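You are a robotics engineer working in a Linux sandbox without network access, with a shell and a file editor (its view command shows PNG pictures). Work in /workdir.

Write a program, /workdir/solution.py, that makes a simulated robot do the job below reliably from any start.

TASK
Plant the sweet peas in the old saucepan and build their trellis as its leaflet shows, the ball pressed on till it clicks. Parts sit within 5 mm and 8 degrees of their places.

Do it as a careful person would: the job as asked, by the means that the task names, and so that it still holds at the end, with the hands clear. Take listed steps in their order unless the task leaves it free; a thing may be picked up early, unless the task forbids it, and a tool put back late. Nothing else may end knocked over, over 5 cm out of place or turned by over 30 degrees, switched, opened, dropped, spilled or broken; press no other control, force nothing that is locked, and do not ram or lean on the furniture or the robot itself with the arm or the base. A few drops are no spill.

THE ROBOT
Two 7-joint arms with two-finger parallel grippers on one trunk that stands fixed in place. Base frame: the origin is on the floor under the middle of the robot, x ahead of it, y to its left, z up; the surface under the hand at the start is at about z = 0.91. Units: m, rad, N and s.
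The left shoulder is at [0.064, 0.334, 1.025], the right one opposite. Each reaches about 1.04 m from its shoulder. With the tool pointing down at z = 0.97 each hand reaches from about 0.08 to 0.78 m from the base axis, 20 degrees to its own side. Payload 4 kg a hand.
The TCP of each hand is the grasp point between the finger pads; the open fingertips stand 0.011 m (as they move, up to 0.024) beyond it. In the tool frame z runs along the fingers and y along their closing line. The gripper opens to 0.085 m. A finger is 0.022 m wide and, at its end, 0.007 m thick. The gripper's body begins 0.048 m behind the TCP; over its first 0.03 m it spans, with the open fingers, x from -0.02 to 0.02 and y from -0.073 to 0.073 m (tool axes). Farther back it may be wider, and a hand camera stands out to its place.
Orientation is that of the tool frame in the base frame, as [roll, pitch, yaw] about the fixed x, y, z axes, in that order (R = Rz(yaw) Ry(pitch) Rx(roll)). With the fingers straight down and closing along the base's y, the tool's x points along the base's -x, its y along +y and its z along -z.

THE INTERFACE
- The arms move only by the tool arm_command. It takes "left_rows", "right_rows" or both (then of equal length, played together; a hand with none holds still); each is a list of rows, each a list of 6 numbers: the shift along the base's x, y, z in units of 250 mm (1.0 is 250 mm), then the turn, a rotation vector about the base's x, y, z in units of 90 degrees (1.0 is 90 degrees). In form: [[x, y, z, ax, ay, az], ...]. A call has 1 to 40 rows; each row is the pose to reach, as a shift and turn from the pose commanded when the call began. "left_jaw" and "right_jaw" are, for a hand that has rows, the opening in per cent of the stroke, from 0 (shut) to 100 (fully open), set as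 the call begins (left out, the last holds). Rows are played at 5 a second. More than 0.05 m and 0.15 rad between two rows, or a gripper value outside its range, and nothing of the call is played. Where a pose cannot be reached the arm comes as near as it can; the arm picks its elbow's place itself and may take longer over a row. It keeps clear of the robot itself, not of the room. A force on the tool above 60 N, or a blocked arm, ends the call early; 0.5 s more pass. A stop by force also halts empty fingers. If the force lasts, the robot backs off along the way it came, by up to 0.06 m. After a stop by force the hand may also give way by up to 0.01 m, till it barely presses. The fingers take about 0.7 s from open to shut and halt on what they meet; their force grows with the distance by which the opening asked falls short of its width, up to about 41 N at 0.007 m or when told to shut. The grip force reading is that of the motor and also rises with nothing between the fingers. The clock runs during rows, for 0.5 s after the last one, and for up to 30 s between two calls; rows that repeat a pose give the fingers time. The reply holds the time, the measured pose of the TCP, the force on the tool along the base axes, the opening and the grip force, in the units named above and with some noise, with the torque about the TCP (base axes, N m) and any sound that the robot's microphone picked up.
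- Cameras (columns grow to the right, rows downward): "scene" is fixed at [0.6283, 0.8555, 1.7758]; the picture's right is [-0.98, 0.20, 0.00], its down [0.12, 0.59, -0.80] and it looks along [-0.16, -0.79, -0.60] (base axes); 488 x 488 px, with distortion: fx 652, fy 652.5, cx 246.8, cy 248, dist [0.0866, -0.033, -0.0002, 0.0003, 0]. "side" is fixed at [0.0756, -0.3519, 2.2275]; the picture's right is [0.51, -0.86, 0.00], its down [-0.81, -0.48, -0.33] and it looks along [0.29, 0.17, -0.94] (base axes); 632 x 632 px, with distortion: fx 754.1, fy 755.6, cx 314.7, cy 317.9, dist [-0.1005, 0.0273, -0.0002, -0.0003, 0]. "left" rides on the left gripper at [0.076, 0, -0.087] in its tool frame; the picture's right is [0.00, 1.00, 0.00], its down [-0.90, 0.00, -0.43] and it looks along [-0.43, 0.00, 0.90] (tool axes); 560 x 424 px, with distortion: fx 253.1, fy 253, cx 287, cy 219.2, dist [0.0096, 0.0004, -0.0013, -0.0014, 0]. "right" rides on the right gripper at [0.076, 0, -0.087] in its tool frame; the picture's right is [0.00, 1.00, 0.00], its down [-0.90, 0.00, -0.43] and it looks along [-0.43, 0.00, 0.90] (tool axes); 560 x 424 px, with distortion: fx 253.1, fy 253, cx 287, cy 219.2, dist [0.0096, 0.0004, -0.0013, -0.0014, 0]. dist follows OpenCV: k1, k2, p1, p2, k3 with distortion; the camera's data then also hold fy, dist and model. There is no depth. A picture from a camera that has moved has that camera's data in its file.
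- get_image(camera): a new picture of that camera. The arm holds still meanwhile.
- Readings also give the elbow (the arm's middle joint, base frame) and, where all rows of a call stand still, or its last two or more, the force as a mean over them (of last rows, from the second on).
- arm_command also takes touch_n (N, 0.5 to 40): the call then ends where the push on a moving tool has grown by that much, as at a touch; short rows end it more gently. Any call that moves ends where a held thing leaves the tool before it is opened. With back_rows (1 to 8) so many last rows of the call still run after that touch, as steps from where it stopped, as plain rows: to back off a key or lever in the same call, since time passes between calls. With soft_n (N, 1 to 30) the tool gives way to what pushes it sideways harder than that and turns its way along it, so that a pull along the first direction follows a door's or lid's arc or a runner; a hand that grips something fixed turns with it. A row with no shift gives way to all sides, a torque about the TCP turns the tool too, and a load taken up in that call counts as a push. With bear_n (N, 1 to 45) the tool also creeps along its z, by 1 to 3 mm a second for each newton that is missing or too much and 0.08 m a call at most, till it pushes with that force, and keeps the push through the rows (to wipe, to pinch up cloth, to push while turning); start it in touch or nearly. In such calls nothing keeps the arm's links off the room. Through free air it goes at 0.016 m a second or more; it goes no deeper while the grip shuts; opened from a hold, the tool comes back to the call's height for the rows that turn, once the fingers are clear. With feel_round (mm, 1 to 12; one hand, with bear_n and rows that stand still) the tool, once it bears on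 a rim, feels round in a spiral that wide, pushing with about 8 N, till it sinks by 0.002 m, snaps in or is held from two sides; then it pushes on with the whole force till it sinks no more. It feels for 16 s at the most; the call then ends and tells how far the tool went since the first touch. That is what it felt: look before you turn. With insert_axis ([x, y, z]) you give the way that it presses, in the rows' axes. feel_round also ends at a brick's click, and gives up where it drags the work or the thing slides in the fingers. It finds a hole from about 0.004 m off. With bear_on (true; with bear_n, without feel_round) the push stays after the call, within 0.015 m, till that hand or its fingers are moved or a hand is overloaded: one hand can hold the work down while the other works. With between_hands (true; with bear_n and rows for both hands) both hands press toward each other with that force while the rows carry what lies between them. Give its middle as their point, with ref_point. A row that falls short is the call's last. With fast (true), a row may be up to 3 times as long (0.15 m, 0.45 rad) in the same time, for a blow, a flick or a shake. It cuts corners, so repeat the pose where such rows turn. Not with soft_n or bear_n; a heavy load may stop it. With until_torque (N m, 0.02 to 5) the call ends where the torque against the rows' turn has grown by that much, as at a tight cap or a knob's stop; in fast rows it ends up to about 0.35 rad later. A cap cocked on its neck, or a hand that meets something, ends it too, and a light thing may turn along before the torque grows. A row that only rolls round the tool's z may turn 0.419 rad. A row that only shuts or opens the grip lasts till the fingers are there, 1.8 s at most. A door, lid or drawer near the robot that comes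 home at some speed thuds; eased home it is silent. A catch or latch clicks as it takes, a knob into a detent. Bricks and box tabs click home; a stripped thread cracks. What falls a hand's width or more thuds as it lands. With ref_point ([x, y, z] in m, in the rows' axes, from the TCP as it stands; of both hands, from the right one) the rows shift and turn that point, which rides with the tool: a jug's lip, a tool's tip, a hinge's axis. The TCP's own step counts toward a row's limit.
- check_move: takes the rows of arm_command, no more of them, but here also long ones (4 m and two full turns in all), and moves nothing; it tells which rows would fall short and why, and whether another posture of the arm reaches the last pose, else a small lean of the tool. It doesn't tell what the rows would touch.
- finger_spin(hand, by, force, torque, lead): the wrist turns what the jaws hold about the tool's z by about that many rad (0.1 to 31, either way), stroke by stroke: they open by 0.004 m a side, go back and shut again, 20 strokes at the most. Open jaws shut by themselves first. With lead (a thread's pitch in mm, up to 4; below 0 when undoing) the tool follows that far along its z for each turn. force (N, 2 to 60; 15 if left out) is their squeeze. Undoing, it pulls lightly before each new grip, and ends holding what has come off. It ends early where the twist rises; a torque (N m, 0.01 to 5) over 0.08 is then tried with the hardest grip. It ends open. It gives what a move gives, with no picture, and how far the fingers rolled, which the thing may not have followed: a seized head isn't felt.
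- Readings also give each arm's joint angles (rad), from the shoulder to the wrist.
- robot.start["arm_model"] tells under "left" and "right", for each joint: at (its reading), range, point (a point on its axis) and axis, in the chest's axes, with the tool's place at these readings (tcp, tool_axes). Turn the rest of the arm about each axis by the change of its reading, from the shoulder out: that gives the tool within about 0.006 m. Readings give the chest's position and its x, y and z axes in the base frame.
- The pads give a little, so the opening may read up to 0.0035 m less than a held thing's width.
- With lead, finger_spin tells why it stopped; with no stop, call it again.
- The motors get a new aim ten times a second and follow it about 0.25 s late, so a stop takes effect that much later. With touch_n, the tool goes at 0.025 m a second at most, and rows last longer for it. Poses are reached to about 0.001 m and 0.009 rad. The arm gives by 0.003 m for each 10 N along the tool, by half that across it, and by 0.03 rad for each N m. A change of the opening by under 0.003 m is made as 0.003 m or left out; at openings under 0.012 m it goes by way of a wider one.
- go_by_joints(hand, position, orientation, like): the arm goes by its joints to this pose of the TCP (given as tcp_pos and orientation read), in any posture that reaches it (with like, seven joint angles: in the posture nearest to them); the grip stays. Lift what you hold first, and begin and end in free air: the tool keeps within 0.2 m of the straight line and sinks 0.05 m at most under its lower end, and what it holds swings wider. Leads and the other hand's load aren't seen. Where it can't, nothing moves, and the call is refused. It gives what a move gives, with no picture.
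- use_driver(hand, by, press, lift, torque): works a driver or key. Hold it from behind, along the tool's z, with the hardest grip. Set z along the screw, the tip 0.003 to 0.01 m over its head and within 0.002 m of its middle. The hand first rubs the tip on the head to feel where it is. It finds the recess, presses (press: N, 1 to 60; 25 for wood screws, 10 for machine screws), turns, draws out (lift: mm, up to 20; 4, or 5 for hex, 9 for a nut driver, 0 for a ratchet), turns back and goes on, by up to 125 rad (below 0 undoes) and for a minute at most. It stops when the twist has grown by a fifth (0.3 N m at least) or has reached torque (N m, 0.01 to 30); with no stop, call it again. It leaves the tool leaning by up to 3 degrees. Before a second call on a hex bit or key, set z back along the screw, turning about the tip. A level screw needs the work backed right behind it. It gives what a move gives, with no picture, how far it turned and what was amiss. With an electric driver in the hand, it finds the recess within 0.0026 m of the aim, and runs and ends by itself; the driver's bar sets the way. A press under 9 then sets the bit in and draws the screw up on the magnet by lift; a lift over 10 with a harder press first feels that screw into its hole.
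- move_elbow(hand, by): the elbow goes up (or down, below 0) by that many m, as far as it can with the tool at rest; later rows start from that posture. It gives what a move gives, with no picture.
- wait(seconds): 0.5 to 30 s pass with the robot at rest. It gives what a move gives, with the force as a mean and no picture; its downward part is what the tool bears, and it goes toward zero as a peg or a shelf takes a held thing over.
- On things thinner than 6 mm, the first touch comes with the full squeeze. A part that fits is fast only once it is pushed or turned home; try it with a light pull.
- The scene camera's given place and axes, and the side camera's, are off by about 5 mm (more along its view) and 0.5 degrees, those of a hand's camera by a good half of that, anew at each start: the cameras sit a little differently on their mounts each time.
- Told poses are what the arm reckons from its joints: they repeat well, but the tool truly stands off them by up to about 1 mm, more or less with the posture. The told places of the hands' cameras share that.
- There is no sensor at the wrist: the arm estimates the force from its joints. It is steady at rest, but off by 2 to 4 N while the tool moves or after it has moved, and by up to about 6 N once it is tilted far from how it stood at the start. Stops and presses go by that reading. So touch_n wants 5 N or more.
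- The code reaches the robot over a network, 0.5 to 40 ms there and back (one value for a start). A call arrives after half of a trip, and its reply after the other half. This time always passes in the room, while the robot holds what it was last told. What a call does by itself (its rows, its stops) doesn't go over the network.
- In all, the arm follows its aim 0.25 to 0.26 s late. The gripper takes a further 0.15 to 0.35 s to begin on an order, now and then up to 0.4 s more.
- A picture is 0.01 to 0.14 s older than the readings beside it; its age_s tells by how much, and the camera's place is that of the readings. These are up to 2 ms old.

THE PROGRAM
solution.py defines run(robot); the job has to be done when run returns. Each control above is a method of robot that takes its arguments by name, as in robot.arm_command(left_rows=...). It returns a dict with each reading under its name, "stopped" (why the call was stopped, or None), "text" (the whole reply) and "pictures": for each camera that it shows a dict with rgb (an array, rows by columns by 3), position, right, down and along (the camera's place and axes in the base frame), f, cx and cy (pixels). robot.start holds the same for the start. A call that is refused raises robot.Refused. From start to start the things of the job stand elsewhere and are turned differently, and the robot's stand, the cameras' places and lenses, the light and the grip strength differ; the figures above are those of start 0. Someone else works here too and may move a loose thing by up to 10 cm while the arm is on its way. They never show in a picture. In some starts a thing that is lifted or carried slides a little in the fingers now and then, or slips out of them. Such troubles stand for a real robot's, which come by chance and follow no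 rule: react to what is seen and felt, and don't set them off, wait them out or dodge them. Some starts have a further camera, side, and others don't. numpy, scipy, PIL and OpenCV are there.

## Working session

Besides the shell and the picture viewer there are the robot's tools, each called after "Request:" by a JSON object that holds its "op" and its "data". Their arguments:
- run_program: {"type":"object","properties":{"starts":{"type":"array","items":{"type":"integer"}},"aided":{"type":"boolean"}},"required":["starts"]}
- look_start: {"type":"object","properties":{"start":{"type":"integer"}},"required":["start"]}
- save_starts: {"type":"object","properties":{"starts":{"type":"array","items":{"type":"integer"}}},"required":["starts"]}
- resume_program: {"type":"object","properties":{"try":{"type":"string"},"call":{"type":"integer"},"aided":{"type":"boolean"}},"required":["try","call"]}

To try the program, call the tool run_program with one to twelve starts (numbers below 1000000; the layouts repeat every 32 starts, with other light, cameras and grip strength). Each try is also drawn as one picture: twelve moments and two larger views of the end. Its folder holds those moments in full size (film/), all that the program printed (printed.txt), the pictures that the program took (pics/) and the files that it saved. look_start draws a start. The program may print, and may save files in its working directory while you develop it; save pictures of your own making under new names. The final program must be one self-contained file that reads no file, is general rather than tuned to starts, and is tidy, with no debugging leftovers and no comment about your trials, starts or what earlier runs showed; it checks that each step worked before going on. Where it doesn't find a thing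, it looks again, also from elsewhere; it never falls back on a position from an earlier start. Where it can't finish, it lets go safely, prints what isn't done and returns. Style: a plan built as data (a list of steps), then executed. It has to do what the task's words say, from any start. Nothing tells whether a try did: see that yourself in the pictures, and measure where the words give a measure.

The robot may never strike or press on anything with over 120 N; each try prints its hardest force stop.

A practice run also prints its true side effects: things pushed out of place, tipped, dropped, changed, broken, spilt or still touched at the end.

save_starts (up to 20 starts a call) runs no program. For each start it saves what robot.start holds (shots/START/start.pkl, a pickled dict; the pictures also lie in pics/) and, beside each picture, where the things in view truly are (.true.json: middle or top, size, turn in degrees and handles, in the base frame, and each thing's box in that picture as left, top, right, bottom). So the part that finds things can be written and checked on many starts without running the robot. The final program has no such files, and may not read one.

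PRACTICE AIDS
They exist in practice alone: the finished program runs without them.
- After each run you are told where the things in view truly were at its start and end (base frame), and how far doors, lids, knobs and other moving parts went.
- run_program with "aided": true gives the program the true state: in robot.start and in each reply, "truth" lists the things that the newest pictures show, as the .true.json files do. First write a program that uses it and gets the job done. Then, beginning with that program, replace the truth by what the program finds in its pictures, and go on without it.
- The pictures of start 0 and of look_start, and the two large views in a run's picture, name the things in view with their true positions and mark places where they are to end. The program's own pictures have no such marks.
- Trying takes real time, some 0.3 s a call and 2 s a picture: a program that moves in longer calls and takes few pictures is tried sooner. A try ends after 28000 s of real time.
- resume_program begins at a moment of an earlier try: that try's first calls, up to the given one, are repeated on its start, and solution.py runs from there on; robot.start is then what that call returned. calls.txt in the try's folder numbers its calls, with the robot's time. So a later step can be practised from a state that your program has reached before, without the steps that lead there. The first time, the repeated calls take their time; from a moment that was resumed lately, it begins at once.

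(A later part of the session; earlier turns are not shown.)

```bash
cd /workdir; grep -h "^   white" runs/02[23]*/log.txt | cut -c1-110 | grep "z\[0.91" | sed 's/true.*tilt 0//' | paste - - ; python tmp/show.py 023_start12 321 333 342 && echo ok
```

```text
   white hoop: err[-1.1 -1.1 -0.3]  yaw 177.0 (mine -63.0)	   white hoop: err[1.3 -1.0 -0.1]  yaw -90.0 (mine -90.1)
   white hoop: err[-0.1 -2.3 -0.2]  yaw -83.0 (mine -82.9)	   white hoop: err[-0.1 -0.4 -0.2]  yaw -4.0 (mine -123.9)
   white hoop: err[2.3 -1.3 -0.3]  yaw 11.0 (mine -109.1)	   white hoop: err[3.9 2.2 -0.4]  yaw 140.0 (mine -100.3)
   white hoop: err[0.9 -0.2 -0.4]  yaw -87.0 (mine -87.0)	   white hoop: err[-5.3 0.9 -0.4]  yaw -152.0 (mine -151.7)
   white hoop: err[-1.1 -1.0 -0.7]  yaw 80.0 (mine -39.9)	   white hoop: err[3.6 -3.8 -0.5]  yaw 38.0 (mine -82.5)
   white hoop: err[-0.8 -1.0 -0.3]  yaw 177.0 (mine -63.1)	   white hoop: err[-1.5 -3.1 -0.2]  yaw 79.0 (mine -41.0)
   white hoop: err[-4.2 -1.2 -0.3]  yaw -12.0 (mine -132.1)	   white hoop: err[0.1 -2.1 -0.3]  yaw -83.0 (mine -82.8)
   white hoop: err[2.0 2.9 -0.2]  yaw 130.0 (mine -109.8)	   white hoop: err[1.2 3.4 -0.5]  yaw 114.0 (mine -126.1)
   white hoop: err[-3.4 -1.6 -0.3]  yaw -164.0 (mine -43.9)	   white hoop: err[-1.6 -4.5 -0.7]  yaw -70.0 (mine -69.8)
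   white hoop: err[-0.2 -0.4 -0.4]  yaw -4.0 (mine -123.8)	   white hoop: err[4.0 2.1 -0.4]  yaw 140.0 (mine -100.1)
   white hoop: err[-0.9 -1.0 -0.7]  yaw 80.0 (mine -40.0)	   white hoop: err[3.6 -3.8 -0.5]  yaw 38.0 (mine -82.5)
ok
```

```bash
cd /workdir; wc -l src/*; cat src/a_geometry* src/b_shapes*
```

```text
   109 src/a_geometry.py
   114 src/b_shapes.py
   306 src/c_vision.py
   126 src/d_arm.py
    85 src/e_room.py
   352 src/f_mover.py
   123 src/g_plan.py
   241 src/h_eyes.py
   402 src/i_job.py
   122 src/z_dev.py
  1980 total
"""Plant the sweet peas in the saucepan and build their trellis, as the leaflet shows.

The hand cameras find each part by fitting its outline. A small planner picks the
hand, the grip and the arm's posture. One hand carries the part while both cameras
line it up with its place. Lengths are in m, poses are 4 x 4 matrices.
"""
import re
import warnings
from dataclasses import dataclass, field
from functools import partial
from itertools import product

import cv2
import numpy as np
from scipy.spatial import ConvexHull, cKDTree
from scipy.spatial.distance import cdist
from scipy.spatial.transform import Rotation

HANDS = ("left", "right")
SIDES = {"left": 1, "right": -1}
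X, Y, Z = np.eye(3)
TABLE = 0.91


class Trouble(Exception):
    """Something did not go as planned; the step may be tried again."""


class NoRoom(Trouble):
    """There is no place or no way for an arm."""


class Moved(Trouble):
    """Something is not where it was, so the way has to be planned anew."""


class Slipped(Trouble):
    """The held part has left the fingers."""


# ---------------------------------------------------------------- geometry

def unit(v):
    return v / np.linalg.norm(v, axis=-1, keepdims=True)


def turns(axis, angles):
    """Rotation matrices about one axis, for one angle or many (rad)."""
    x, y, z = axis
    k = np.array([[0, -z, y], [z, 0, -x], [-y, x, 0.0]])
    a = np.asarray(angles)[..., None, None]
    return np.eye(3) + np.sin(a) * k + (1 - np.cos(a)) * (k @ k)


def pose(position=(0, 0, 0), rotation=np.eye(3)):
    result = np.eye(4)
    result[:3, :3], result[:3, 3] = rotation, position
    return result


def turn(axis, degrees):
    return pose(rotation=turns(axis, np.radians(degrees)))


def twist(six):
    """The pose of a shift and a rotation vector."""
    return pose(six[:3], Rotation.from_rotvec(six[3:]).as_matrix())


def inverse(frame):
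    return np.linalg.inv(frame)


def place(frame, points):
    return np.asarray(points) @ frame[:3, :3].T + frame[:3, 3]


def difference(start, end):
    """The shift and the rotation vector from one pose to another, in base axes."""
    turned = Rotation.from_matrix(end[:3, :3] @ start[:3, :3].T)
    return np.r_[end[:3, 3] - start[:3, 3], turned.as_rotvec()]


def between(start, end, share):
    step = difference(start, end) * share
    return pose(start[:3, 3] + step[:3], twist(step)[:3, :3] @ start[:3, :3])


def shifted(frame, offset):
    return pose(offset) @ frame


def polar(radius, degrees, height=0.0):
    a = np.radians(degrees)
    return np.array([radius * np.cos(a), radius * np.sin(a), height])


def heading(v):
    return np.degrees(np.arctan2(v[1], v[0]))


def angle(a, b):
    return np.degrees(np.arccos(np.clip(unit(a) @ unit(b), -1, 1)))


def pointing(azimuth, tilt, camera_above):
    """The tool turned to an azimuth and tilted that far from straight down."""
    return turn(Z, azimuth) @ turn(Y, 180 - tilt) @ turn(Z, 180 * camera_above)


# ---------------------------------------------------------------- shapes

def lathe(profile, foot=(0, 0, 0)):
    """Corners of an upright round body with this profile of (radius, height)."""
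    return np.array([polar(r, a, z) for r, z in profile for a in range(0, 360, 12)]) + foot


def block(low, high):
    return np.array(list(product(*zip(low, high))), float)


def tube(path, radius):
    """Convex pieces of a round bar along a path."""
    path = np.array(path)
    tangents = unit(np.gradient(path, axis=0))
    side = unit(np.cross(tangents[0], tangents[len(path) // 2]))
    rings = [p + radius * turns(t, np.arange(16) * np.pi / 8) @ side for p, t in zip(path, tangents)]
    return [np.vstack(pair) for pair in zip(rings, rings[1:])]


def thin_out(points, cell):
    return points[np.unique(np.floor(points / cell).astype(int), axis=0, return_index=True)[1]]


class Shape:
    """A rigid body as convex pieces, each (colour, corners); a colour of None is not looked for."""

    def __init__(self, pieces, rough=1.0):
        self.pieces = [piece for piece in pieces if piece[0]]
        self.rough = rough
        self.solids = [corners for _, corners in pieces]
        skins = [(colour, self.skin(corners), corners.mean(0)) for colour, corners in pieces]
        self.cloud = thin_out(np.vstack([skin for _, skin, _ in skins]), 0.0025)
        self.sparse = thin_out(self.cloud, 0.009)
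        self.tree = cKDTree(self.cloud)
        self.low, self.high = self.cloud.min(0), self.cloud.max(0)
        self.middle = (self.low + self.high) / 2
        self.inner = {}
        for colour, skin, middle in skins:
            if colour:
                self.inner.setdefault(colour, []).append(middle + 0.7 * (skin - middle))

    @staticmethod
    def skin(corners):
        triangles = corners[ConvexHull(corners, qhull_options="QJ").simplices]
        areas = np.linalg.norm(np.cross(*(triangles[:, 1:] - triangles[:, :1]).transpose(1, 0, 2)), axis=1)
        random = np.random.default_rng(0)
        chosen = random.choice(len(triangles), int(areas.sum() / 6e-6) + 8, p=areas / areas.sum())
        return np.einsum("nk,nkd->nd", random.dirichlet([1, 1, 1], len(chosen)), triangles[chosen])


CIRCLE = 0.0645            # radius on which the canes stand
CANE_ANGLES = (0, 120, 240)
SOIL = 0.075               # heights in the pan, above the table
RIM = 0.105
HOLE_DEPTH, SLOT_DEPTH, FERRULE_DEPTH, SOCKET_DEPTH = 0.035, 0.035, 0.06, 0.016
CANE_LENGTH = 0.29
LOW_BEAD, HIGH_BEAD = 0.148, 0.224
PEG_FOOT, PEG_TOP = 0.063, 0.076
BALL_RADIUS, BALL_NECK = 0.015, 0.0245
HOLES = [polar(0.040, a, SOIL) for a in (60, 300, 180)]
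FERRULES = [polar(CIRCLE, a, SOIL) for a in CANE_ANGLES]
SLOT = np.array([-0.0638, -0.036, SOIL])
RACK_SLOTS = [pose((0, y, 0.005)) for y in (0.075, 0.025, -0.025, -0.075)]


def pan_wall():
    def stave(a):
        return np.array([polar(r, b, z) for r in (0.086, 0.0915) for b in (a, a + 15) for z in (SOIL, RIM)])
    return [(None, stave(a)) for a in range(0, 360, 15)]


def hoop(colour, sleeve):
    ring = tube([polar(CIRCLE, a, 0.008) for a in range(0, 361, 10)], 0.0035)
    sleeves = [lathe([(sleeve, 0), (sleeve, 0.016)], polar(CIRCLE, a)) for a in CANE_ANGLES]
    return Shape([(colour, piece) for piece in ring + sleeves])


def dome_leg(a, along):
    """A point on a leg of the dome, from the socket (0) to the hub (90)."""
    return polar(CIRCLE * np.cos(np.radians(along)), a, 0.023 + 0.034 * np.sin(np.radians(along)))


def dome():
    pieces = [lathe([(0.012, 0.050), (0.012, PEG_FOOT)]),
              lathe([(0.004, PEG_FOOT), (0.004, PEG_TOP - 0.002), (0.0025, PEG_TOP)])]
    for a in CANE_ANGLES:
        pieces.append(lathe([(0.009, 0), (0.009, 0.021), (0.004, 0.025)], polar(CIRCLE, a)))
        pieces += tube([dome_leg(a, along) for along in range(0, 91, 10)], 0.0035)
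    return Shape([("green", piece) for piece in pieces])


HANDLE = np.vstack([block((-0.011, 0.088, 0.068), (0.011, 0.089, 0.082)),
                    block((-0.011, 0.221, 0.090), (0.011, 0.223, 0.104))])
PAN = Shape([(None, lathe([(0.080, 0), (0.0915, 0.015), (0.0915, SOIL)])), (None, HANDLE)] + pan_wall())
SMALL_MARKS = Shape([("brass", lathe([(0.0086, -0.0002), (0.0086, 0)], p)) for p in FERRULES]
                    + [("black", block((-0.0028, -0.0084, -0.0002), (0.0028, 0.0084, 0)) + SLOT)])
ALL_MARKS = Shape(SMALL_MARKS.pieces + [("black", lathe([(0.0183, -0.0002), (0.0183, 0)], p)) for p in HOLES])
RACK = Shape([("wood", block((-0.04, -0.1, 0), (0.04, 0.1, 0.04)))], rough=3.0)
SEEDLING = Shape([(None, lathe([(0.014, 0), (0.0165, 0.036)])),
                  ("green", lathe([(0.014, 0.040), (0.019, 0.048), (0.018, 0.067), (0.010, 0.080)]))], rough=5.0)
LABEL = Shape([("white", block((-0.0022, -0.008, 0), (0.0022, 0.008, 0.095)))])
CANE = Shape([("straw", lathe([(0.002, 0), (0.005, 0.008), (0.005, LOW_BEAD - 0.005)])),
              ("straw", lathe([(0.00375, LOW_BEAD), (0.00375, CANE_LENGTH - 0.008), (0.0012, CANE_LENGTH)])),
              ("green", lathe([(0.005, LOW_BEAD - 0.006), (0.011, LOW_BEAD - 0.002), (0.011, LOW_BEAD)])),
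              ("green", lathe([(0.004, HIGH_BEAD - 0.007), (0.0066, HIGH_BEAD - 0.003), (0.004, HIGH_BEAD)]))])
BLUE_HOOP = hoop("blue", 0.0122)
WHITE_HOOP = hoop("white", 0.0095)
DOME = dome()
BALL = Shape([("yellow", lathe([(BALL_RADIUS * np.cos(a), BALL_NECK + BALL_RADIUS * np.sin(a))
                                for a in np.radians(np.arange(-84, 85, 12))])),
              ("yellow", lathe([(0.009, 0), (0.009, 0.015)]))])
```

```bash
cd /workdir; cat src/c_vision*
```

```text
# ---------------------------------------------------------------- seeing

# colour: (hue, half width of the hues, least saturation)
HUES = {"red": (4, 10, 0.35), "wood": (28, 7, 0.33), "straw": (44, 10, 0.27), "brass": (46, 8, 0.32),
        "yellow": (48, 12, 0.42), "green": (108, 30, 0.24), "blue": (217, 20, 0.26)}


def ramp(value, middle, width):
    return np.clip((value - middle) / width + 0.5, 0, 1)


def sample(image, uv, outside=0):
    uv = np.asarray(uv, np.float32)
    return cv2.remap(image, uv[..., 0], uv[..., 1], cv2.INTER_LINEAR, borderValue=outside)


def camera_pose(picture):
    axes = np.array([picture["right"], picture["down"], picture["along"]], float).T
    return pose(picture["position"], Rotation.from_matrix(axes).as_matrix())


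class View:
    """One picture, with its camera's pose and the part of it that the robot does not cover."""

    def __init__(self, picture, hand, correction, spheres):
        self.hand = hand
        self.told = camera_pose(picture)
        self.frame = self.told @ correction
        self.focal = np.array([picture["f"], picture.get("fy", picture["f"])])
        self.centre = np.array([picture["cx"], picture["cy"]])
        self.dist = np.asarray(picture.get("dist", np.zeros(5)), float)
        image = cv2.GaussianBlur(np.asarray(picture["rgb"], np.float32), (0, 0), 0.7)
        usable = image[(image.min(2) > 25) & (image.max(2) < 245)]
        self.image = image / np.median(usable / usable.mean(1, keepdims=True), 0)
        self.hsv = cv2.cvtColor(self.image / 255, cv2.COLOR_RGB2HSV)
        self.maps = {}
        self.free = self.uncovered(spheres)
        self.depth = np.full(self.free.shape, 9.0, np.float32)

    def rays(self, uv):
        """Directions of these pixels in the base frame."""
        lens = np.array([[self.focal[0], 0, self.centre[0]], [0, self.focal[1], self.centre[1]], [0, 0, 1]])
        flat = cv2.undistortPoints(np.reshape(uv, (-1, 1, 2)).astype(float), lens, self.dist)[:, 0]
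        return unit(np.c_[flat, np.ones(len(flat))]) @ self.frame[:3, :3].T

    def uncovered(self, spheres):
        height, width = self.image.shape[:2]
        grid = np.stack(np.meshgrid(np.arange(1.5, width, 4), np.arange(1.5, height, 4)), -1)
        towards = spheres[:, :3] - self.frame[:3, 3]
        distance, radius = np.linalg.norm(towards, axis=1), spheres[:, 3] + 0.001
        apart = distance > radius + 0.005
        limit = np.sqrt(distance[apart] ** 2 - radius[apart] ** 2)
        hidden = (self.rays(grid).astype(np.float32) @ towards[apart].T.astype(np.float32) > limit).any(1)
        free = cv2.resize(np.float32(~hidden).reshape(grid.shape[:2]), (width, height))
        return cv2.erode(np.float32(free > 0.5), np.ones((7, 7)), borderValue=0)

    def project(self, points, frame=None):
        local = place(inverse(self.frame if frame is None else frame), points)
        depth = local[..., 2]
        x, y = np.clip(local[..., :2] / np.maximum(depth, 0.01)[..., None], -2, 2).T
        k1, k2, p1, p2, k3 = self.dist
        r2 = x * x + y * y
        scale = 1 + r2 * (k1 + r2 * (k2 + r2 * k3))
        bent = np.array([x * scale + 2 * p1 * x * y + p2 * (r2 + 2 * x * x),
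                         y * scale + p1 * (r2 + 2 * y * y) + 2 * p2 * x * y]).T
        return np.where(depth[..., None] > 0.01, bent * self.focal + self.centre, -999.0), depth

    def colour(self, name):
        """How much each pixel looks like this colour; white and black count relative to their neighbours."""
        if name not in self.maps:
            hue, saturation, value = self.hsv.transpose(2, 0, 1)
            if name == "white":
                result = np.log(self.image.min(2) + 12) / 1.1
            elif name == "black":
                result = -np.log(self.image.mean(2) + 6) / 0.9
            else:
                middle, width, least = HUES[name]
                off = np.abs((hue - middle + 180) % 360 - 180)
                result = ramp(width, off, 0.7 * width) * ramp(saturation, least, 0.2) * ramp(value, 0.06, 0.05)
            self.maps[name] = result.astype(np.float32)
        return self.maps[name]

    def heed(self, things):
        """Note how far off these things are at each pixel, for they hide what lies behind them."""
        height, width = np.array(self.free.shape) // 3 + 1
        nearest = np.full((height, width), 9.0, np.float32)
        for thing in things:
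            uv, depth = self.project(place(thing.frame, thing.shape.cloud))
            u, v = np.floor(uv / 3).astype(int).T
            inside = (u >= 0) & (u < width) & (v >= 0) & (v < height)
            np.minimum.at(nearest, (v[inside], u[inside]), depth[inside])
        self.depth = cv2.resize(cv2.erode(nearest, np.ones((3, 3))), None, fx=3, fy=3, interpolation=cv2.INTER_NEAREST)

    def shows(self, uv, depth):
        return sample(self.free, uv) * (sample(self.depth, uv) > np.asarray(depth) - 0.012)


def outline(shape, frame, view, camera):
    """Points on a shape's outline in a view (in the shape's frame), their outward normals and colours."""
    covered = np.zeros(view.free.shape, np.uint8)
    points, normals, colours = [np.zeros((0, 3))], [np.zeros((0, 2))], []
    for colour, corners in shape.pieces:
        uv, depth = view.project(place(frame, corners), camera)
        if depth.min() < 0.02:
            continue
        hull = cv2.convexHull(uv.astype(np.float32), returnPoints=False)[:, 0]
        after = np.roll(hull, -1)
        sides = uv[after] - uv[hull]
        lengths = np.linalg.norm(sides, axis=1) + 1e-9
        marks = np.arange(1.0, lengths.sum(), 2.0)
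        side = np.searchsorted(np.cumsum(lengths), marks)
        share = ((np.cumsum(lengths)[side] - marks) / lengths[side])[:, None]
        points.append(corners[hull[side]] * share + corners[after[side]] * (1 - share))
        normals.append(sides[side, ::-1] * (1, -1) / lengths[side, None])
        colours += [colour] * len(side)
        cv2.fillConvexPoly(covered, np.round(uv[hull] * 16).astype(np.int32), 255, shift=4)
    points, normals, colours = np.vstack(points), np.vstack(normals), np.array(colours)
    if len(points):
        uv, depth = view.project(place(frame, points), camera)
        keep = (sample(covered, [uv + 2.2 * normals])[0] < 40) & (view.shows([uv], [depth])[0] > 0.9)
        points, normals, colours = points[keep], normals[keep], colours[keep]
    return points, normals, colours


def edges(view, uv, normals, colours, reach):
    """How far along each normal (pixels) the colour really ends, and how clearly."""
    offsets = np.arange(-reach - 2.5, reach + 2.6, 0.5)
    lines = uv[:, None] + offsets[:, None] * normals[:, None]
    likeness = np.zeros(lines.shape[:2], np.float32)
    for name in set(colours):
        likeness[colours == name] = sample(view.colour(name), lines[colours == name])
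    inside = (likeness[:, :-10] + likeness[:, 2:-8]) / 2
    beyond = (likeness[:, 10:] + likeness[:, 8:-2]) / 2
    free = sample(view.free, lines)
    step = np.clip(inside - beyond, 0, 1) * np.minimum(free[:, :-10], free[:, 10:])
    pixels = sample(view.image, lines)
    slope = np.linalg.norm(pixels[:, 4:] - pixels[:, :-4], axis=2)
    before, at, behind = slope[:, 2:-4], slope[:, 3:-3], slope[:, 4:-2]
    peak = (at >= before) & (at > behind)
    score = step * peak * np.sqrt(at) * np.exp(-0.5 * (offsets[5:-5] / reach) ** 2)
    best = np.arange(len(uv)), score.argmax(1)
    bend = np.minimum(before[best] + behind[best] - 2 * at[best], -1e-6)
    found = offsets[5:-5][best[1]] + 0.25 * (before[best] - behind[best]) / bend
    return found, np.where(score[best] > 0, ramp(step[best], 0.25, 0.3), 0)


@dataclass
class Guess:
    """Where a shape is thought to be, how sure that is (shift and turn in a pivot's axes), and how well it fits."""
    shape: Shape
    frame: np.ndarray
    doubt: tuple
    pivot: np.ndarray = None
    match: list = field(default_factory=list)
    count: list = field(default_factory=list)

    @property
    def quality(self):
        """The best share of the outline that one view confirms."""
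        return max([m / max(c, 30) for m, c in zip(self.match, self.count)], default=0.0)

    @property
    def share(self):
        """The share of the outline that all views together confirm."""
        return sum(self.match) / (sum(self.count) + 20)


POSTURE_DOUBT = (0.0006, 0.0006, 0.0006, 0.002, 0.002, 0.002)
MOUNT_DOUBT = (0.004, 0.004, 0.004, 0.008, 0.008, 0.008)


def fit(guesses, views, reaches=(10, 6, 4, 2.5, 2.5), calibrate=False):
    """Move the guesses till their outlines lie on the pictures' edges. Returns the cameras' mount corrections."""
    first_view, first_mount = 6 * len(guesses), 6 * (len(guesses) + len(views))
    first_blur = first_mount + 6 * len(HANDS)
    doubt = np.concatenate([g.doubt for g in guesses] + [POSTURE_DOUBT] * len(views)
                           + [np.multiply(MOUNT_DOUBT, 1 if calibrate else 1e-3)] * len(HANDS)
                           + [[0.3] * (len(guesses) * len(views))])
    state = np.zeros(len(doubt))
    starts = [g.frame for g in guesses]
    pivots = [pose(g.frame[:3, 3]) if g.pivot is None else g.pivot for g in guesses]

    def camera(j):
        mount = first_mount + 6 * HANDS.index(views[j].hand)
        own = first_view + 6 * j
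        return views[j].frame @ twist(state[mount:mount + 6] + state[own:own + 6]), own, mount

    for reach in reaches:
        marks = []
        for (i, guess), (j, view) in product(enumerate(guesses), enumerate(views)):
            points, normals, colours = outline(guess.shape, guess.frame, view, camera(j)[0])
            if len(points):
                uv = view.project(place(guess.frame, points), camera(j)[0])[0]
                found, clear = edges(view, uv, normals, colours, reach * guess.shape.rough ** 0.7 // 0.5 * 0.5)
                marks.append((i, j, points, normals, (uv * normals).sum(1) + found, clear))
        for _ in range(4):
            normal, gradient = np.diag(doubt ** -2.0), -state / doubt ** 2
            for guess in guesses:
                guess.match, guess.count = [0.0] * len(views), [0] * len(views)
            for i, j, points, normals, wanted, clear in marks:
                guess, (frame, own, mount) = guesses[i], camera(j)
                blur = first_blur + i * len(views) + j
                world = place(guess.frame, points)
                local = place(inverse(frame), world)
                miss = wanted - (views[j].project(world, frame)[0] * normals).sum(1) - state[blur]
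                pull = normals * views[j].focal / local[:, 2:]
                pull = np.c_[pull, -(pull * local[:, :2]).sum(1) / local[:, 2]]
                pivot = pivots[i] @ pose(state[6 * i:6 * i + 3])
                at_pivot = pull @ frame[:3, :3].T @ pivot[:3, :3]
                rows = np.zeros((len(points), len(state)))
                rows[:, 6 * i:6 * i + 6] = np.c_[at_pivot, np.cross(place(inverse(pivot), world), at_pivot)]
                rows[:, own:own + 6] = rows[:, mount:mount + 6] = -np.c_[pull, np.cross(local, pull)]
                rows[:, blur] = 1
                spread = 0.22 * reach * guess.shape.rough
                weight = clear / (1 + (miss / spread) ** 2) ** 2 / (spread + 0.3) ** 2 / guess.shape.rough
                normal += rows.T @ (rows * weight[:, None])
                gradient += rows.T @ (weight * miss)
                guess.match[j] = float((clear * (np.abs(miss) < 1.2 * guess.shape.rough)).sum())
                guess.count[j] = len(points)
            state += np.linalg.solve(normal, gradient)
            for i, guess in enumerate(guesses):
                guess.frame = pivots[i] @ twist(state[6 * i:6 * i + 6]) @ inverse(pivots[i]) @ starts[i]
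    return {hand: twist(state[first_mount + 6 * k:first_mount + 6 * k + 6]) for k, hand in enumerate(HANDS)}


def probes(shape, frame):
    """Points in a resting shape and just beside it, as (colour, point, weight)."""
    random = np.random.default_rng(1)
    cloud = place(frame, shape.cloud)
    around = cloud[random.integers(len(cloud), size=1500)] + [polar(0.009, a) for a in random.uniform(0, 360, 1500)]
    around = around[cKDTree(cloud[:, :2]).query(around[:, :2])[0] > 0.006]
    result = []
    for colour, pieces in shape.inner.items():
        inner = thin_out(place(frame, np.vstack(pieces)), 0.002)
        outer = around[cKDTree(inner).query(around)[0] < 0.017]
        for points, sign in ((inner, 1), (outer, -1)):
            points = points[random.permutation(len(points))[:70]]
            result += [(colour, point, sign / len(points) / len(shape.inner)) for point in points]
    return result


def search(shape, rests, yaws, views, area, number=4):
    """The likeliest poses of a shape that rests in one of these ways, as (score, pose), the best first."""
    cell, layer = 0.003, 0.008
    (x0, x1), (y0, y1) = area
    xs, ys = np.arange(x0, x1, cell), np.arange(y0, y1, cell)
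    reach = int(max(np.linalg.norm(place(rest, shape.sparse)[:, :2], axis=1).max() for rest in rests) / cell) + 8
    grid = np.stack(np.meshgrid(x0 + cell * np.arange(-reach, len(xs) + reach),
                                y0 + cell * np.arange(-reach, len(ys) + reach), indexing="ij"), -1)
    layers = {}

    def seen_at(colour, level):
        if (colour, level) not in layers:
            total, weight = 0, 0
            for view in views:
                uv, depth = view.project(np.dstack([grid, np.full(grid.shape[:2], level * layer)]))
                likeness = view.colour(colour)
                if colour not in HUES:
                    likeness = np.clip(1.5 * (likeness - cv2.GaussianBlur(likeness, (0, 0), 12)), 0, 0.8)
                free = view.shows(uv, depth)
                total, weight = total + free * sample(likeness, uv), weight + free
            layers[colour, level] = total / np.maximum(weight + 0.3, 1)
        return layers[colour, level]

    best, choice = np.full((len(xs), len(ys)), -1.0), np.zeros((len(xs), len(ys)), int)
    frames = []
    for rest in rests:
        marks = probes(shape, rest)
        for yaw in yaws:
            score = np.zeros(best.shape, np.float32)
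            points = place(turn(Z, yaw), [point for _, point, _ in marks])
            for (colour, _, weight), (x, y, z) in zip(marks, points):
                i, j = reach + round(x / cell), reach + round(y / cell)
                score += weight * seen_at(colour, round(z / layer))[i:i + len(xs), j:j + len(ys)]
            choice[score > best] = len(frames)
            best = np.maximum(best, score)
            frames.append(turn(Z, yaw) @ rest)
    found = []
    for _ in range(number):
        i, j = np.unravel_index(best.argmax(), best.shape)
        found.append((float(best[i, j]), shifted(frames[choice[i, j]], (xs[i], ys[j], 0))))
        best[max(i - 11, 0):i + 12, max(j - 11, 0):j + 12] = -1
    return found


def search_fingers(shape, pads, frame, views, number=3):
    """The likeliest poses of a shape that may have slid or turned between two pads (y is their closing line)."""
    steps = np.arange(-0.024, 0.025, 0.003)
    slides = np.array(list(product(steps, [0], steps))) @ pads[:3, :3].T
    turned = [pads @ turn(Y, degrees) @ inverse(pads) @ frame for degrees in range(-90, 91, 3)]
    scores, seen = np.zeros((2, len(turned), len(slides)))
    for (k, candidate), view in product(enumerate(turned), views):
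        points, normals, colours = (values[::4] for values in outline(shape, candidate, view, view.frame))
        for name in set(colours):
            uv = view.project(place(candidate, points[colours == name]) + slides[:, None])[0]
            inner, outer = uv - 3 * normals[colours == name], uv + 3 * normals[colours == name]
            free = sample(view.free, inner) * sample(view.free, outer)
            scores[k] += (free * np.clip(sample(view.colour(name), inner) - sample(view.colour(name), outer), 0, 0.7)).sum(1)
            seen[k] += free.sum(1)
    scores, found = scores / (seen + 15), []
    for _ in range(number):
        k, best = np.unravel_index(scores.argmax(), scores.shape)
        found.append(shifted(turned[k], slides[best]))
        scores[max(k - 2, 0):k + 3, np.linalg.norm(slides - slides[best], axis=1) < 0.005] = -1
    return found
```

```bash
cd /workdir; cat src/d_arm* src/e_room*
```

```text
# ---------------------------------------------------------------- the robot's body

def fingertip(width):
    """How far the fingertips stand beyond the TCP at this opening."""
    return np.sqrt(0.0571 ** 2 - (width / 2 - 0.0049) ** 2) - 0.0325


def hand_spheres(width):
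    """The gripper as spheres in the tool frame: x, y, z, radius, and the room that each should keep."""
    tip, half = fingertip(width), width / 2
    knuckle = (0.057 + 0.005 * min(width / 0.03, 1), -0.062 - 0.3 * width)
    bars = [((0, 0, -0.137), (0, 0, -0.26), 0.041), ((0, 0, -0.103), (0, 0, -0.117), 0.024),
            ((0, -0.024, -0.084), (0, 0.024, -0.084), 0.021), ((0, -0.008, -0.066), (0, 0.008, -0.066), 0.02),
            ((0.04, 0, -0.12), (0.081, 0, -0.099), 0.008)]
    bars += [(polar(0.026, a, -0.112), polar(0.026, a + 45, -0.112), 0.014) for a in range(0, 360, 45)]
    for side in (-1, 1):
        bars += [((x, side * (half + 0.0035), tip - 0.0035), (x, side * (half + 0.0035), tip - 0.034), 0.0036)
                 for x in (-0.0075, 0, 0.0075)]
        for x in (-0.006, 0.006):
            elbow = (x, side * (half + 0.024), tip - 0.051)
            bars += [((x, side * (half + 0.008), tip - 0.012), (x, side * (half + 0.008), tip - 0.045), 0.0062),
                     ((x, side * (half + 0.012), tip - 0.048), elbow, 0.008),
                     (elbow, (x, side * knuckle[0], knuckle[1]), 0.0085),
                     ((2.1 * x, side * (half + 0.008), tip - 0.046), (2.1 * x, side * 0.013, -0.075), 0.007)]
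        bars += [((0.081, side * 0.006, -0.099), (0.081, side * 0.006, -0.099), 0.018),
                 ((-0.045, side * 0.007, -0.094), (-0.045, side * 0.007, -0.11), 0.015),
                 ((0.064, side * 0.032, -0.154), (0.064, 0, -0.154), 0.019)]
    spheres = []
    for a, b, radius in bars:
        count = 1 + int(np.ceil(np.linalg.norm(np.subtract(a, b)) / (1.2 * radius)))
        spheres += [(*p, radius, 0.4 * radius - 0.0014 if radius < 0.015 else 0.005)
                    for p in np.linspace(a, b, count)]
    return np.array(spheres)


class Arm:
    """Kinematics of one arm, for many postures at a time."""
    # spheres between two joints: the joints, the share of the way, the radius and the room to keep
    LINKS = [(1, 3, k / 8, 0.056, 0.003 * k) for k in range(2, 8)] + [(3, 5, 0, 0.072, 0.025)] \
        + [(3, 5, k / 7, 0.052, 0.025 - 0.0025 * k) for k in range(1, 7)] + [(3, 5, 1, 0.062, 0.007)]

    def __init__(self, start, hand):
        model = start["arm_model"][hand]
        chest = pose(start["chest position"], np.array(start["chest axes"]).T)
        self.zero = np.array(model["at"])
        self.low, self.high = np.array(model["range"]).T
        self.points = place(chest, model["point"])
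        self.axes = unit(np.array(model["axis"]) @ chest[:3, :3].T)
        self.tool = chest @ pose(model["tcp"], Rotation.from_matrix(np.array(model["tool_axes"]).T).as_matrix())
        (tool,), (joints,), (axes,) = self.forward(np.zeros((1, 7)))
        self.signs = np.sign(axes.sum(1))
        self.upright = tool[:3, :3]
        self.shoulder = np.r_[joints[0, :2], joints[1, 2]]
        self.lengths = np.diff([joints[1, 2], joints[3, 2], joints[5, 2], tool[2, 3]])

    def forward(self, q):
        """Tool poses, joint places and joint axes."""
        frames = np.tile(np.eye(4), (len(q), 1, 1))
        joints, axes = np.empty((len(q), 7, 3)), np.empty((len(q), 7, 3))
        for i in range(7):
            rotation = frames[:, :3, :3]
            joints[:, i] = rotation @ self.points[i] + frames[:, :3, 3]
            axes[:, i] = rotation @ self.axes[i]
            frames[:, :3, :3] = rotation @ turns(self.axes[i], q[:, i] - self.zero[i])
            frames[:, :3, 3] = joints[:, i] - frames[:, :3, :3] @ self.points[i]
        return frames @ self.tool, joints, axes

    def follow(self, q, goal, rounds=3):
        """The nearest postures that put the tool at a pose close by, and which of them get there."""
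        for k in range(rounds + 1):
            tools, joints, axes = self.forward(q)
            d = goal[:3, :3] @ tools[:, :3, :3].transpose(0, 2, 1)
            miss = np.c_[goal[:3, 3] - tools[:, :3, 3], (d - d.transpose(0, 2, 1))[:, [2, 0, 1], [1, 2, 0]] / 2]
            if k == rounds:
                return q, np.abs(miss).max(1) < 0.002
            jacobian = np.concatenate([np.cross(axes, tools[:, None, :3, 3] - joints), axes], 2)
            square = jacobian.transpose(0, 2, 1) @ jacobian + 1e-5 * np.eye(6)
            q = q + (jacobian @ np.linalg.solve(square, miss[..., None]))[..., 0]

    def postures(self, goal):
        """Postures with the elbow up that reach a pose."""
        upper, fore, hand = self.lengths
        reach = goal[:3, 3] - hand * goal[:3, 2] - self.shoulder
        distance = np.linalg.norm(reach)
        if not 0.24 < distance < upper + fore - 0.004:
            return np.zeros((0, 7))
        along = reach / distance
        up = unit(Z - along * along[2])
        part = (distance ** 2 + upper ** 2 - fore ** 2) / (2 * distance)
        swivel = turns(along, np.radians(np.arange(-72, 73, 9))) @ up
        elbow = part * along + np.sqrt(upper ** 2 - part ** 2) * swivel
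        found = []
        for s2, s6 in product((1, -1), repeat=2):
            q1, q2 = np.arctan2(s2 * elbow[:, 1], s2 * elbow[:, 0]), s2 * np.arccos(elbow[:, 2] / upper)
            frames = turns(Z, q1) @ turns(Y, q2)
            forearm = np.einsum("nji,nj->ni", frames, unit(reach - elbow))
            q3, q4 = np.arctan2(forearm[:, 1], forearm[:, 0]), np.arccos(forearm[:, 2])
            m = (frames @ turns(Z, q3) @ turns(Y, q4)).transpose(0, 2, 1) @ goal[:3, :3] @ self.upright.T
            found.append(np.c_[q1, q2, q3, q4, np.arctan2(s6 * m[:, 1, 2], s6 * m[:, 0, 2]),
                               s6 * np.arccos(np.clip(m[:, 2, 2], -1, 1)),
                               np.arctan2(s6 * m[:, 2, 1], -s6 * m[:, 2, 0])] * self.signs)
        q, reached = self.follow(np.vstack(found), goal, 4)
        return q[reached & (self.slack(q) > 0.05)]

    def slack(self, q):
        """How far (rad) the postures are from a joint's end, or from a stretched elbow."""
        return np.minimum(np.minimum(q - self.low, self.high - q).min(-1), q[..., 3] - 0.3)

    def link_spheres(self, joints):
        """Upper arm and forearm as spheres, like hand_spheres but in the base frame."""
        a, b, share, radius, room = (np.array(column) for column in zip(*self.LINKS))
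        centres = joints[:, a] + share[:, None] * (joints[:, b] - joints[:, a])
        return np.dstack([centres, np.broadcast_to(np.c_[radius, room], (len(joints), len(a), 2))])

    def spheres(self, q, at_tool):
        tools, joints, _ = self.forward(q)
        return np.concatenate([self.link_spheres(joints), carry(tools, at_tool)], 1)


def carry(tools, spheres):
    """Spheres of the tool frame at each of these tool poses."""
    result = np.tile(spheres, (len(tools), 1, 1))
    result[..., :3] = spheres[:, :3] @ tools[:, :3, :3].transpose(0, 2, 1) + tools[:, None, :3, 3]
    return result



# ---------------------------------------------------------------- the room

FAR = 0.04                 # gaps wider than this count as this
TABLE_DEPTH = 0.415        # from the table's front edge to the leaflet
LEEWAYS = (0.0, 0.002, 0.004)
MAST = [(0, 0, z, 0.05, 0.02) for z in np.arange(0.8, 1.9, 0.06)]


class Room:
    """What the arms have to keep off: the table, the wall, the leaflet's stand and the things."""

    def __init__(self):
        self.things = []
        self.floor = TABLE + CANE_LENGTH + 0.02
        self.wall, self.back = -0.5, 0.62
        self.leeway = 0.0          # how much of the room to keep is given up where a part stands in a tight spot

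    def measure(self, views):
        """Find where the dark table ends at the wall on the right and at the leaflet ahead."""
        def border(points):
            bright = seen = 0
            for view in views:
                uv = view.project(points)[0]
                free = sample(view.free, uv)
                bright, seen = bright + free * sample(view.colour("white"), uv), seen + free
            profile = np.array([np.median(b[s > 0.5] / s[s > 0.5]) if s.max() > 0.5 else np.nan
                                for b, s in zip(bright, seen)])
            windows = np.lib.stride_tricks.sliding_window_view(profile, 32)
            rise = np.nan_to_num(np.median(windows[:, 16:], 1) - windows[:, :16].mean(1))
            if rise.max() < 0.3:
                raise Trouble("the table's edges are not in sight")
            first = np.argmax(rise > 0.9 * rise.max())
            window = np.nan_to_num(profile[first:first + 32], nan=np.nanmax(profile))
            steps = [window[k:k + 3].mean() - window[k - 3:k].mean() for k in range(12, 26)]
            return points[first + 11 + np.argmax(steps):, 0][:2].mean(0)

        ys, xs = np.meshgrid(np.arange(-0.35, -0.8, -0.002), np.arange(0.32, 0.6, 0.01), indexing="ij")
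        self.wall = border(np.dstack([xs, ys, np.full(xs.shape, TABLE)]))[1]
        xs, ys = np.meshgrid(np.arange(0.5, 0.85, 0.002), np.arange(-0.25, 0.03, 0.01), indexing="ij")
        self.back = border(np.dstack([xs, ys, np.full(xs.shape, TABLE)]))[0] - 0.004

    def gaps(self, spheres, ignore=()):
        """The room to spare for each sphere of each set."""
        centres, need = spheres[..., :3], spheres[..., 3] + spheres[..., 4] - self.leeway
        x, y, z = np.moveaxis(centres, -1, 0)
        leaflet = np.maximum((self.back + 0.55 * (z - TABLE) - x) * 0.87, self.wall + 0.22 - y)
        table = np.maximum(z - self.floor, 0.19 - x)
        gaps = np.minimum(np.minimum.reduce([table, leaflet, y - self.wall, self.back + 0.2 - x]) - need, FAR)
        low, high = (centres - need[..., None]).min((0, 1)), (centres + need[..., None]).max((0, 1))
        for thing in self.things:
            if thing in ignore or thing.frame is None:
                continue
            corners = place(thing.frame, block(thing.shape.low, thing.shape.high))
            first, last = corners.min(0) - FAR, corners.max(0) + FAR
            if (first < high).all() and (last > low).all():
                near = (z < last[2] + need) & (y > first[1] - need) & (y < last[1] + need) \
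                    & (x > first[0] - need) & (x < last[0] + need)
                if near.any():
                    distance = thing.shape.tree.query(place(inverse(thing.frame), centres[near]),
                                                      distance_upper_bound=FAR + need[near].max())[0]
                    gaps[near] = np.minimum(gaps[near], distance - need[near])
        return gaps

    def gap(self, spheres, ignore=()):
        return self.gaps(spheres, ignore).min(-1)

    def in_sight(self, eye, points, spheres, ignore=()):
        """Which points nothing hides from an eye: neither a thing nor these spheres."""
        length = np.linalg.norm(eye - points, axis=1)
        along = np.minimum(np.arange(0.016, 0.3, 0.005), length[:, None])
        rays = points[:, None] + along[..., None] * unit(eye - points)[:, None]
        clear = self.gap(np.dstack([rays, np.full((*along.shape, 2), (0.003, 0))]), ignore) > 0
        offsets = spheres[:, :3] - points[:, None]
        nearest = np.clip(np.einsum("nmk,nk->nm", offsets, unit(eye - points)), 0, length[:, None])
        passing = np.linalg.norm(offsets - nearest[..., None] * unit(eye - points)[:, None], axis=2)
        return clear & (passing > spheres[:, 3] + 0.002).all(1)


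def apart(spheres, others):
    """The least room to spare between each set of spheres and some other spheres."""
    others = np.asarray(others)
    distance = cdist(spheres[..., :3].reshape(-1, 3), others[:, :3]) - others[:, 3] - others[:, 4]
    return (distance.min(1).reshape(spheres.shape[:-1]) - spheres[..., 3] - spheres[..., 4]).min(-1)
```

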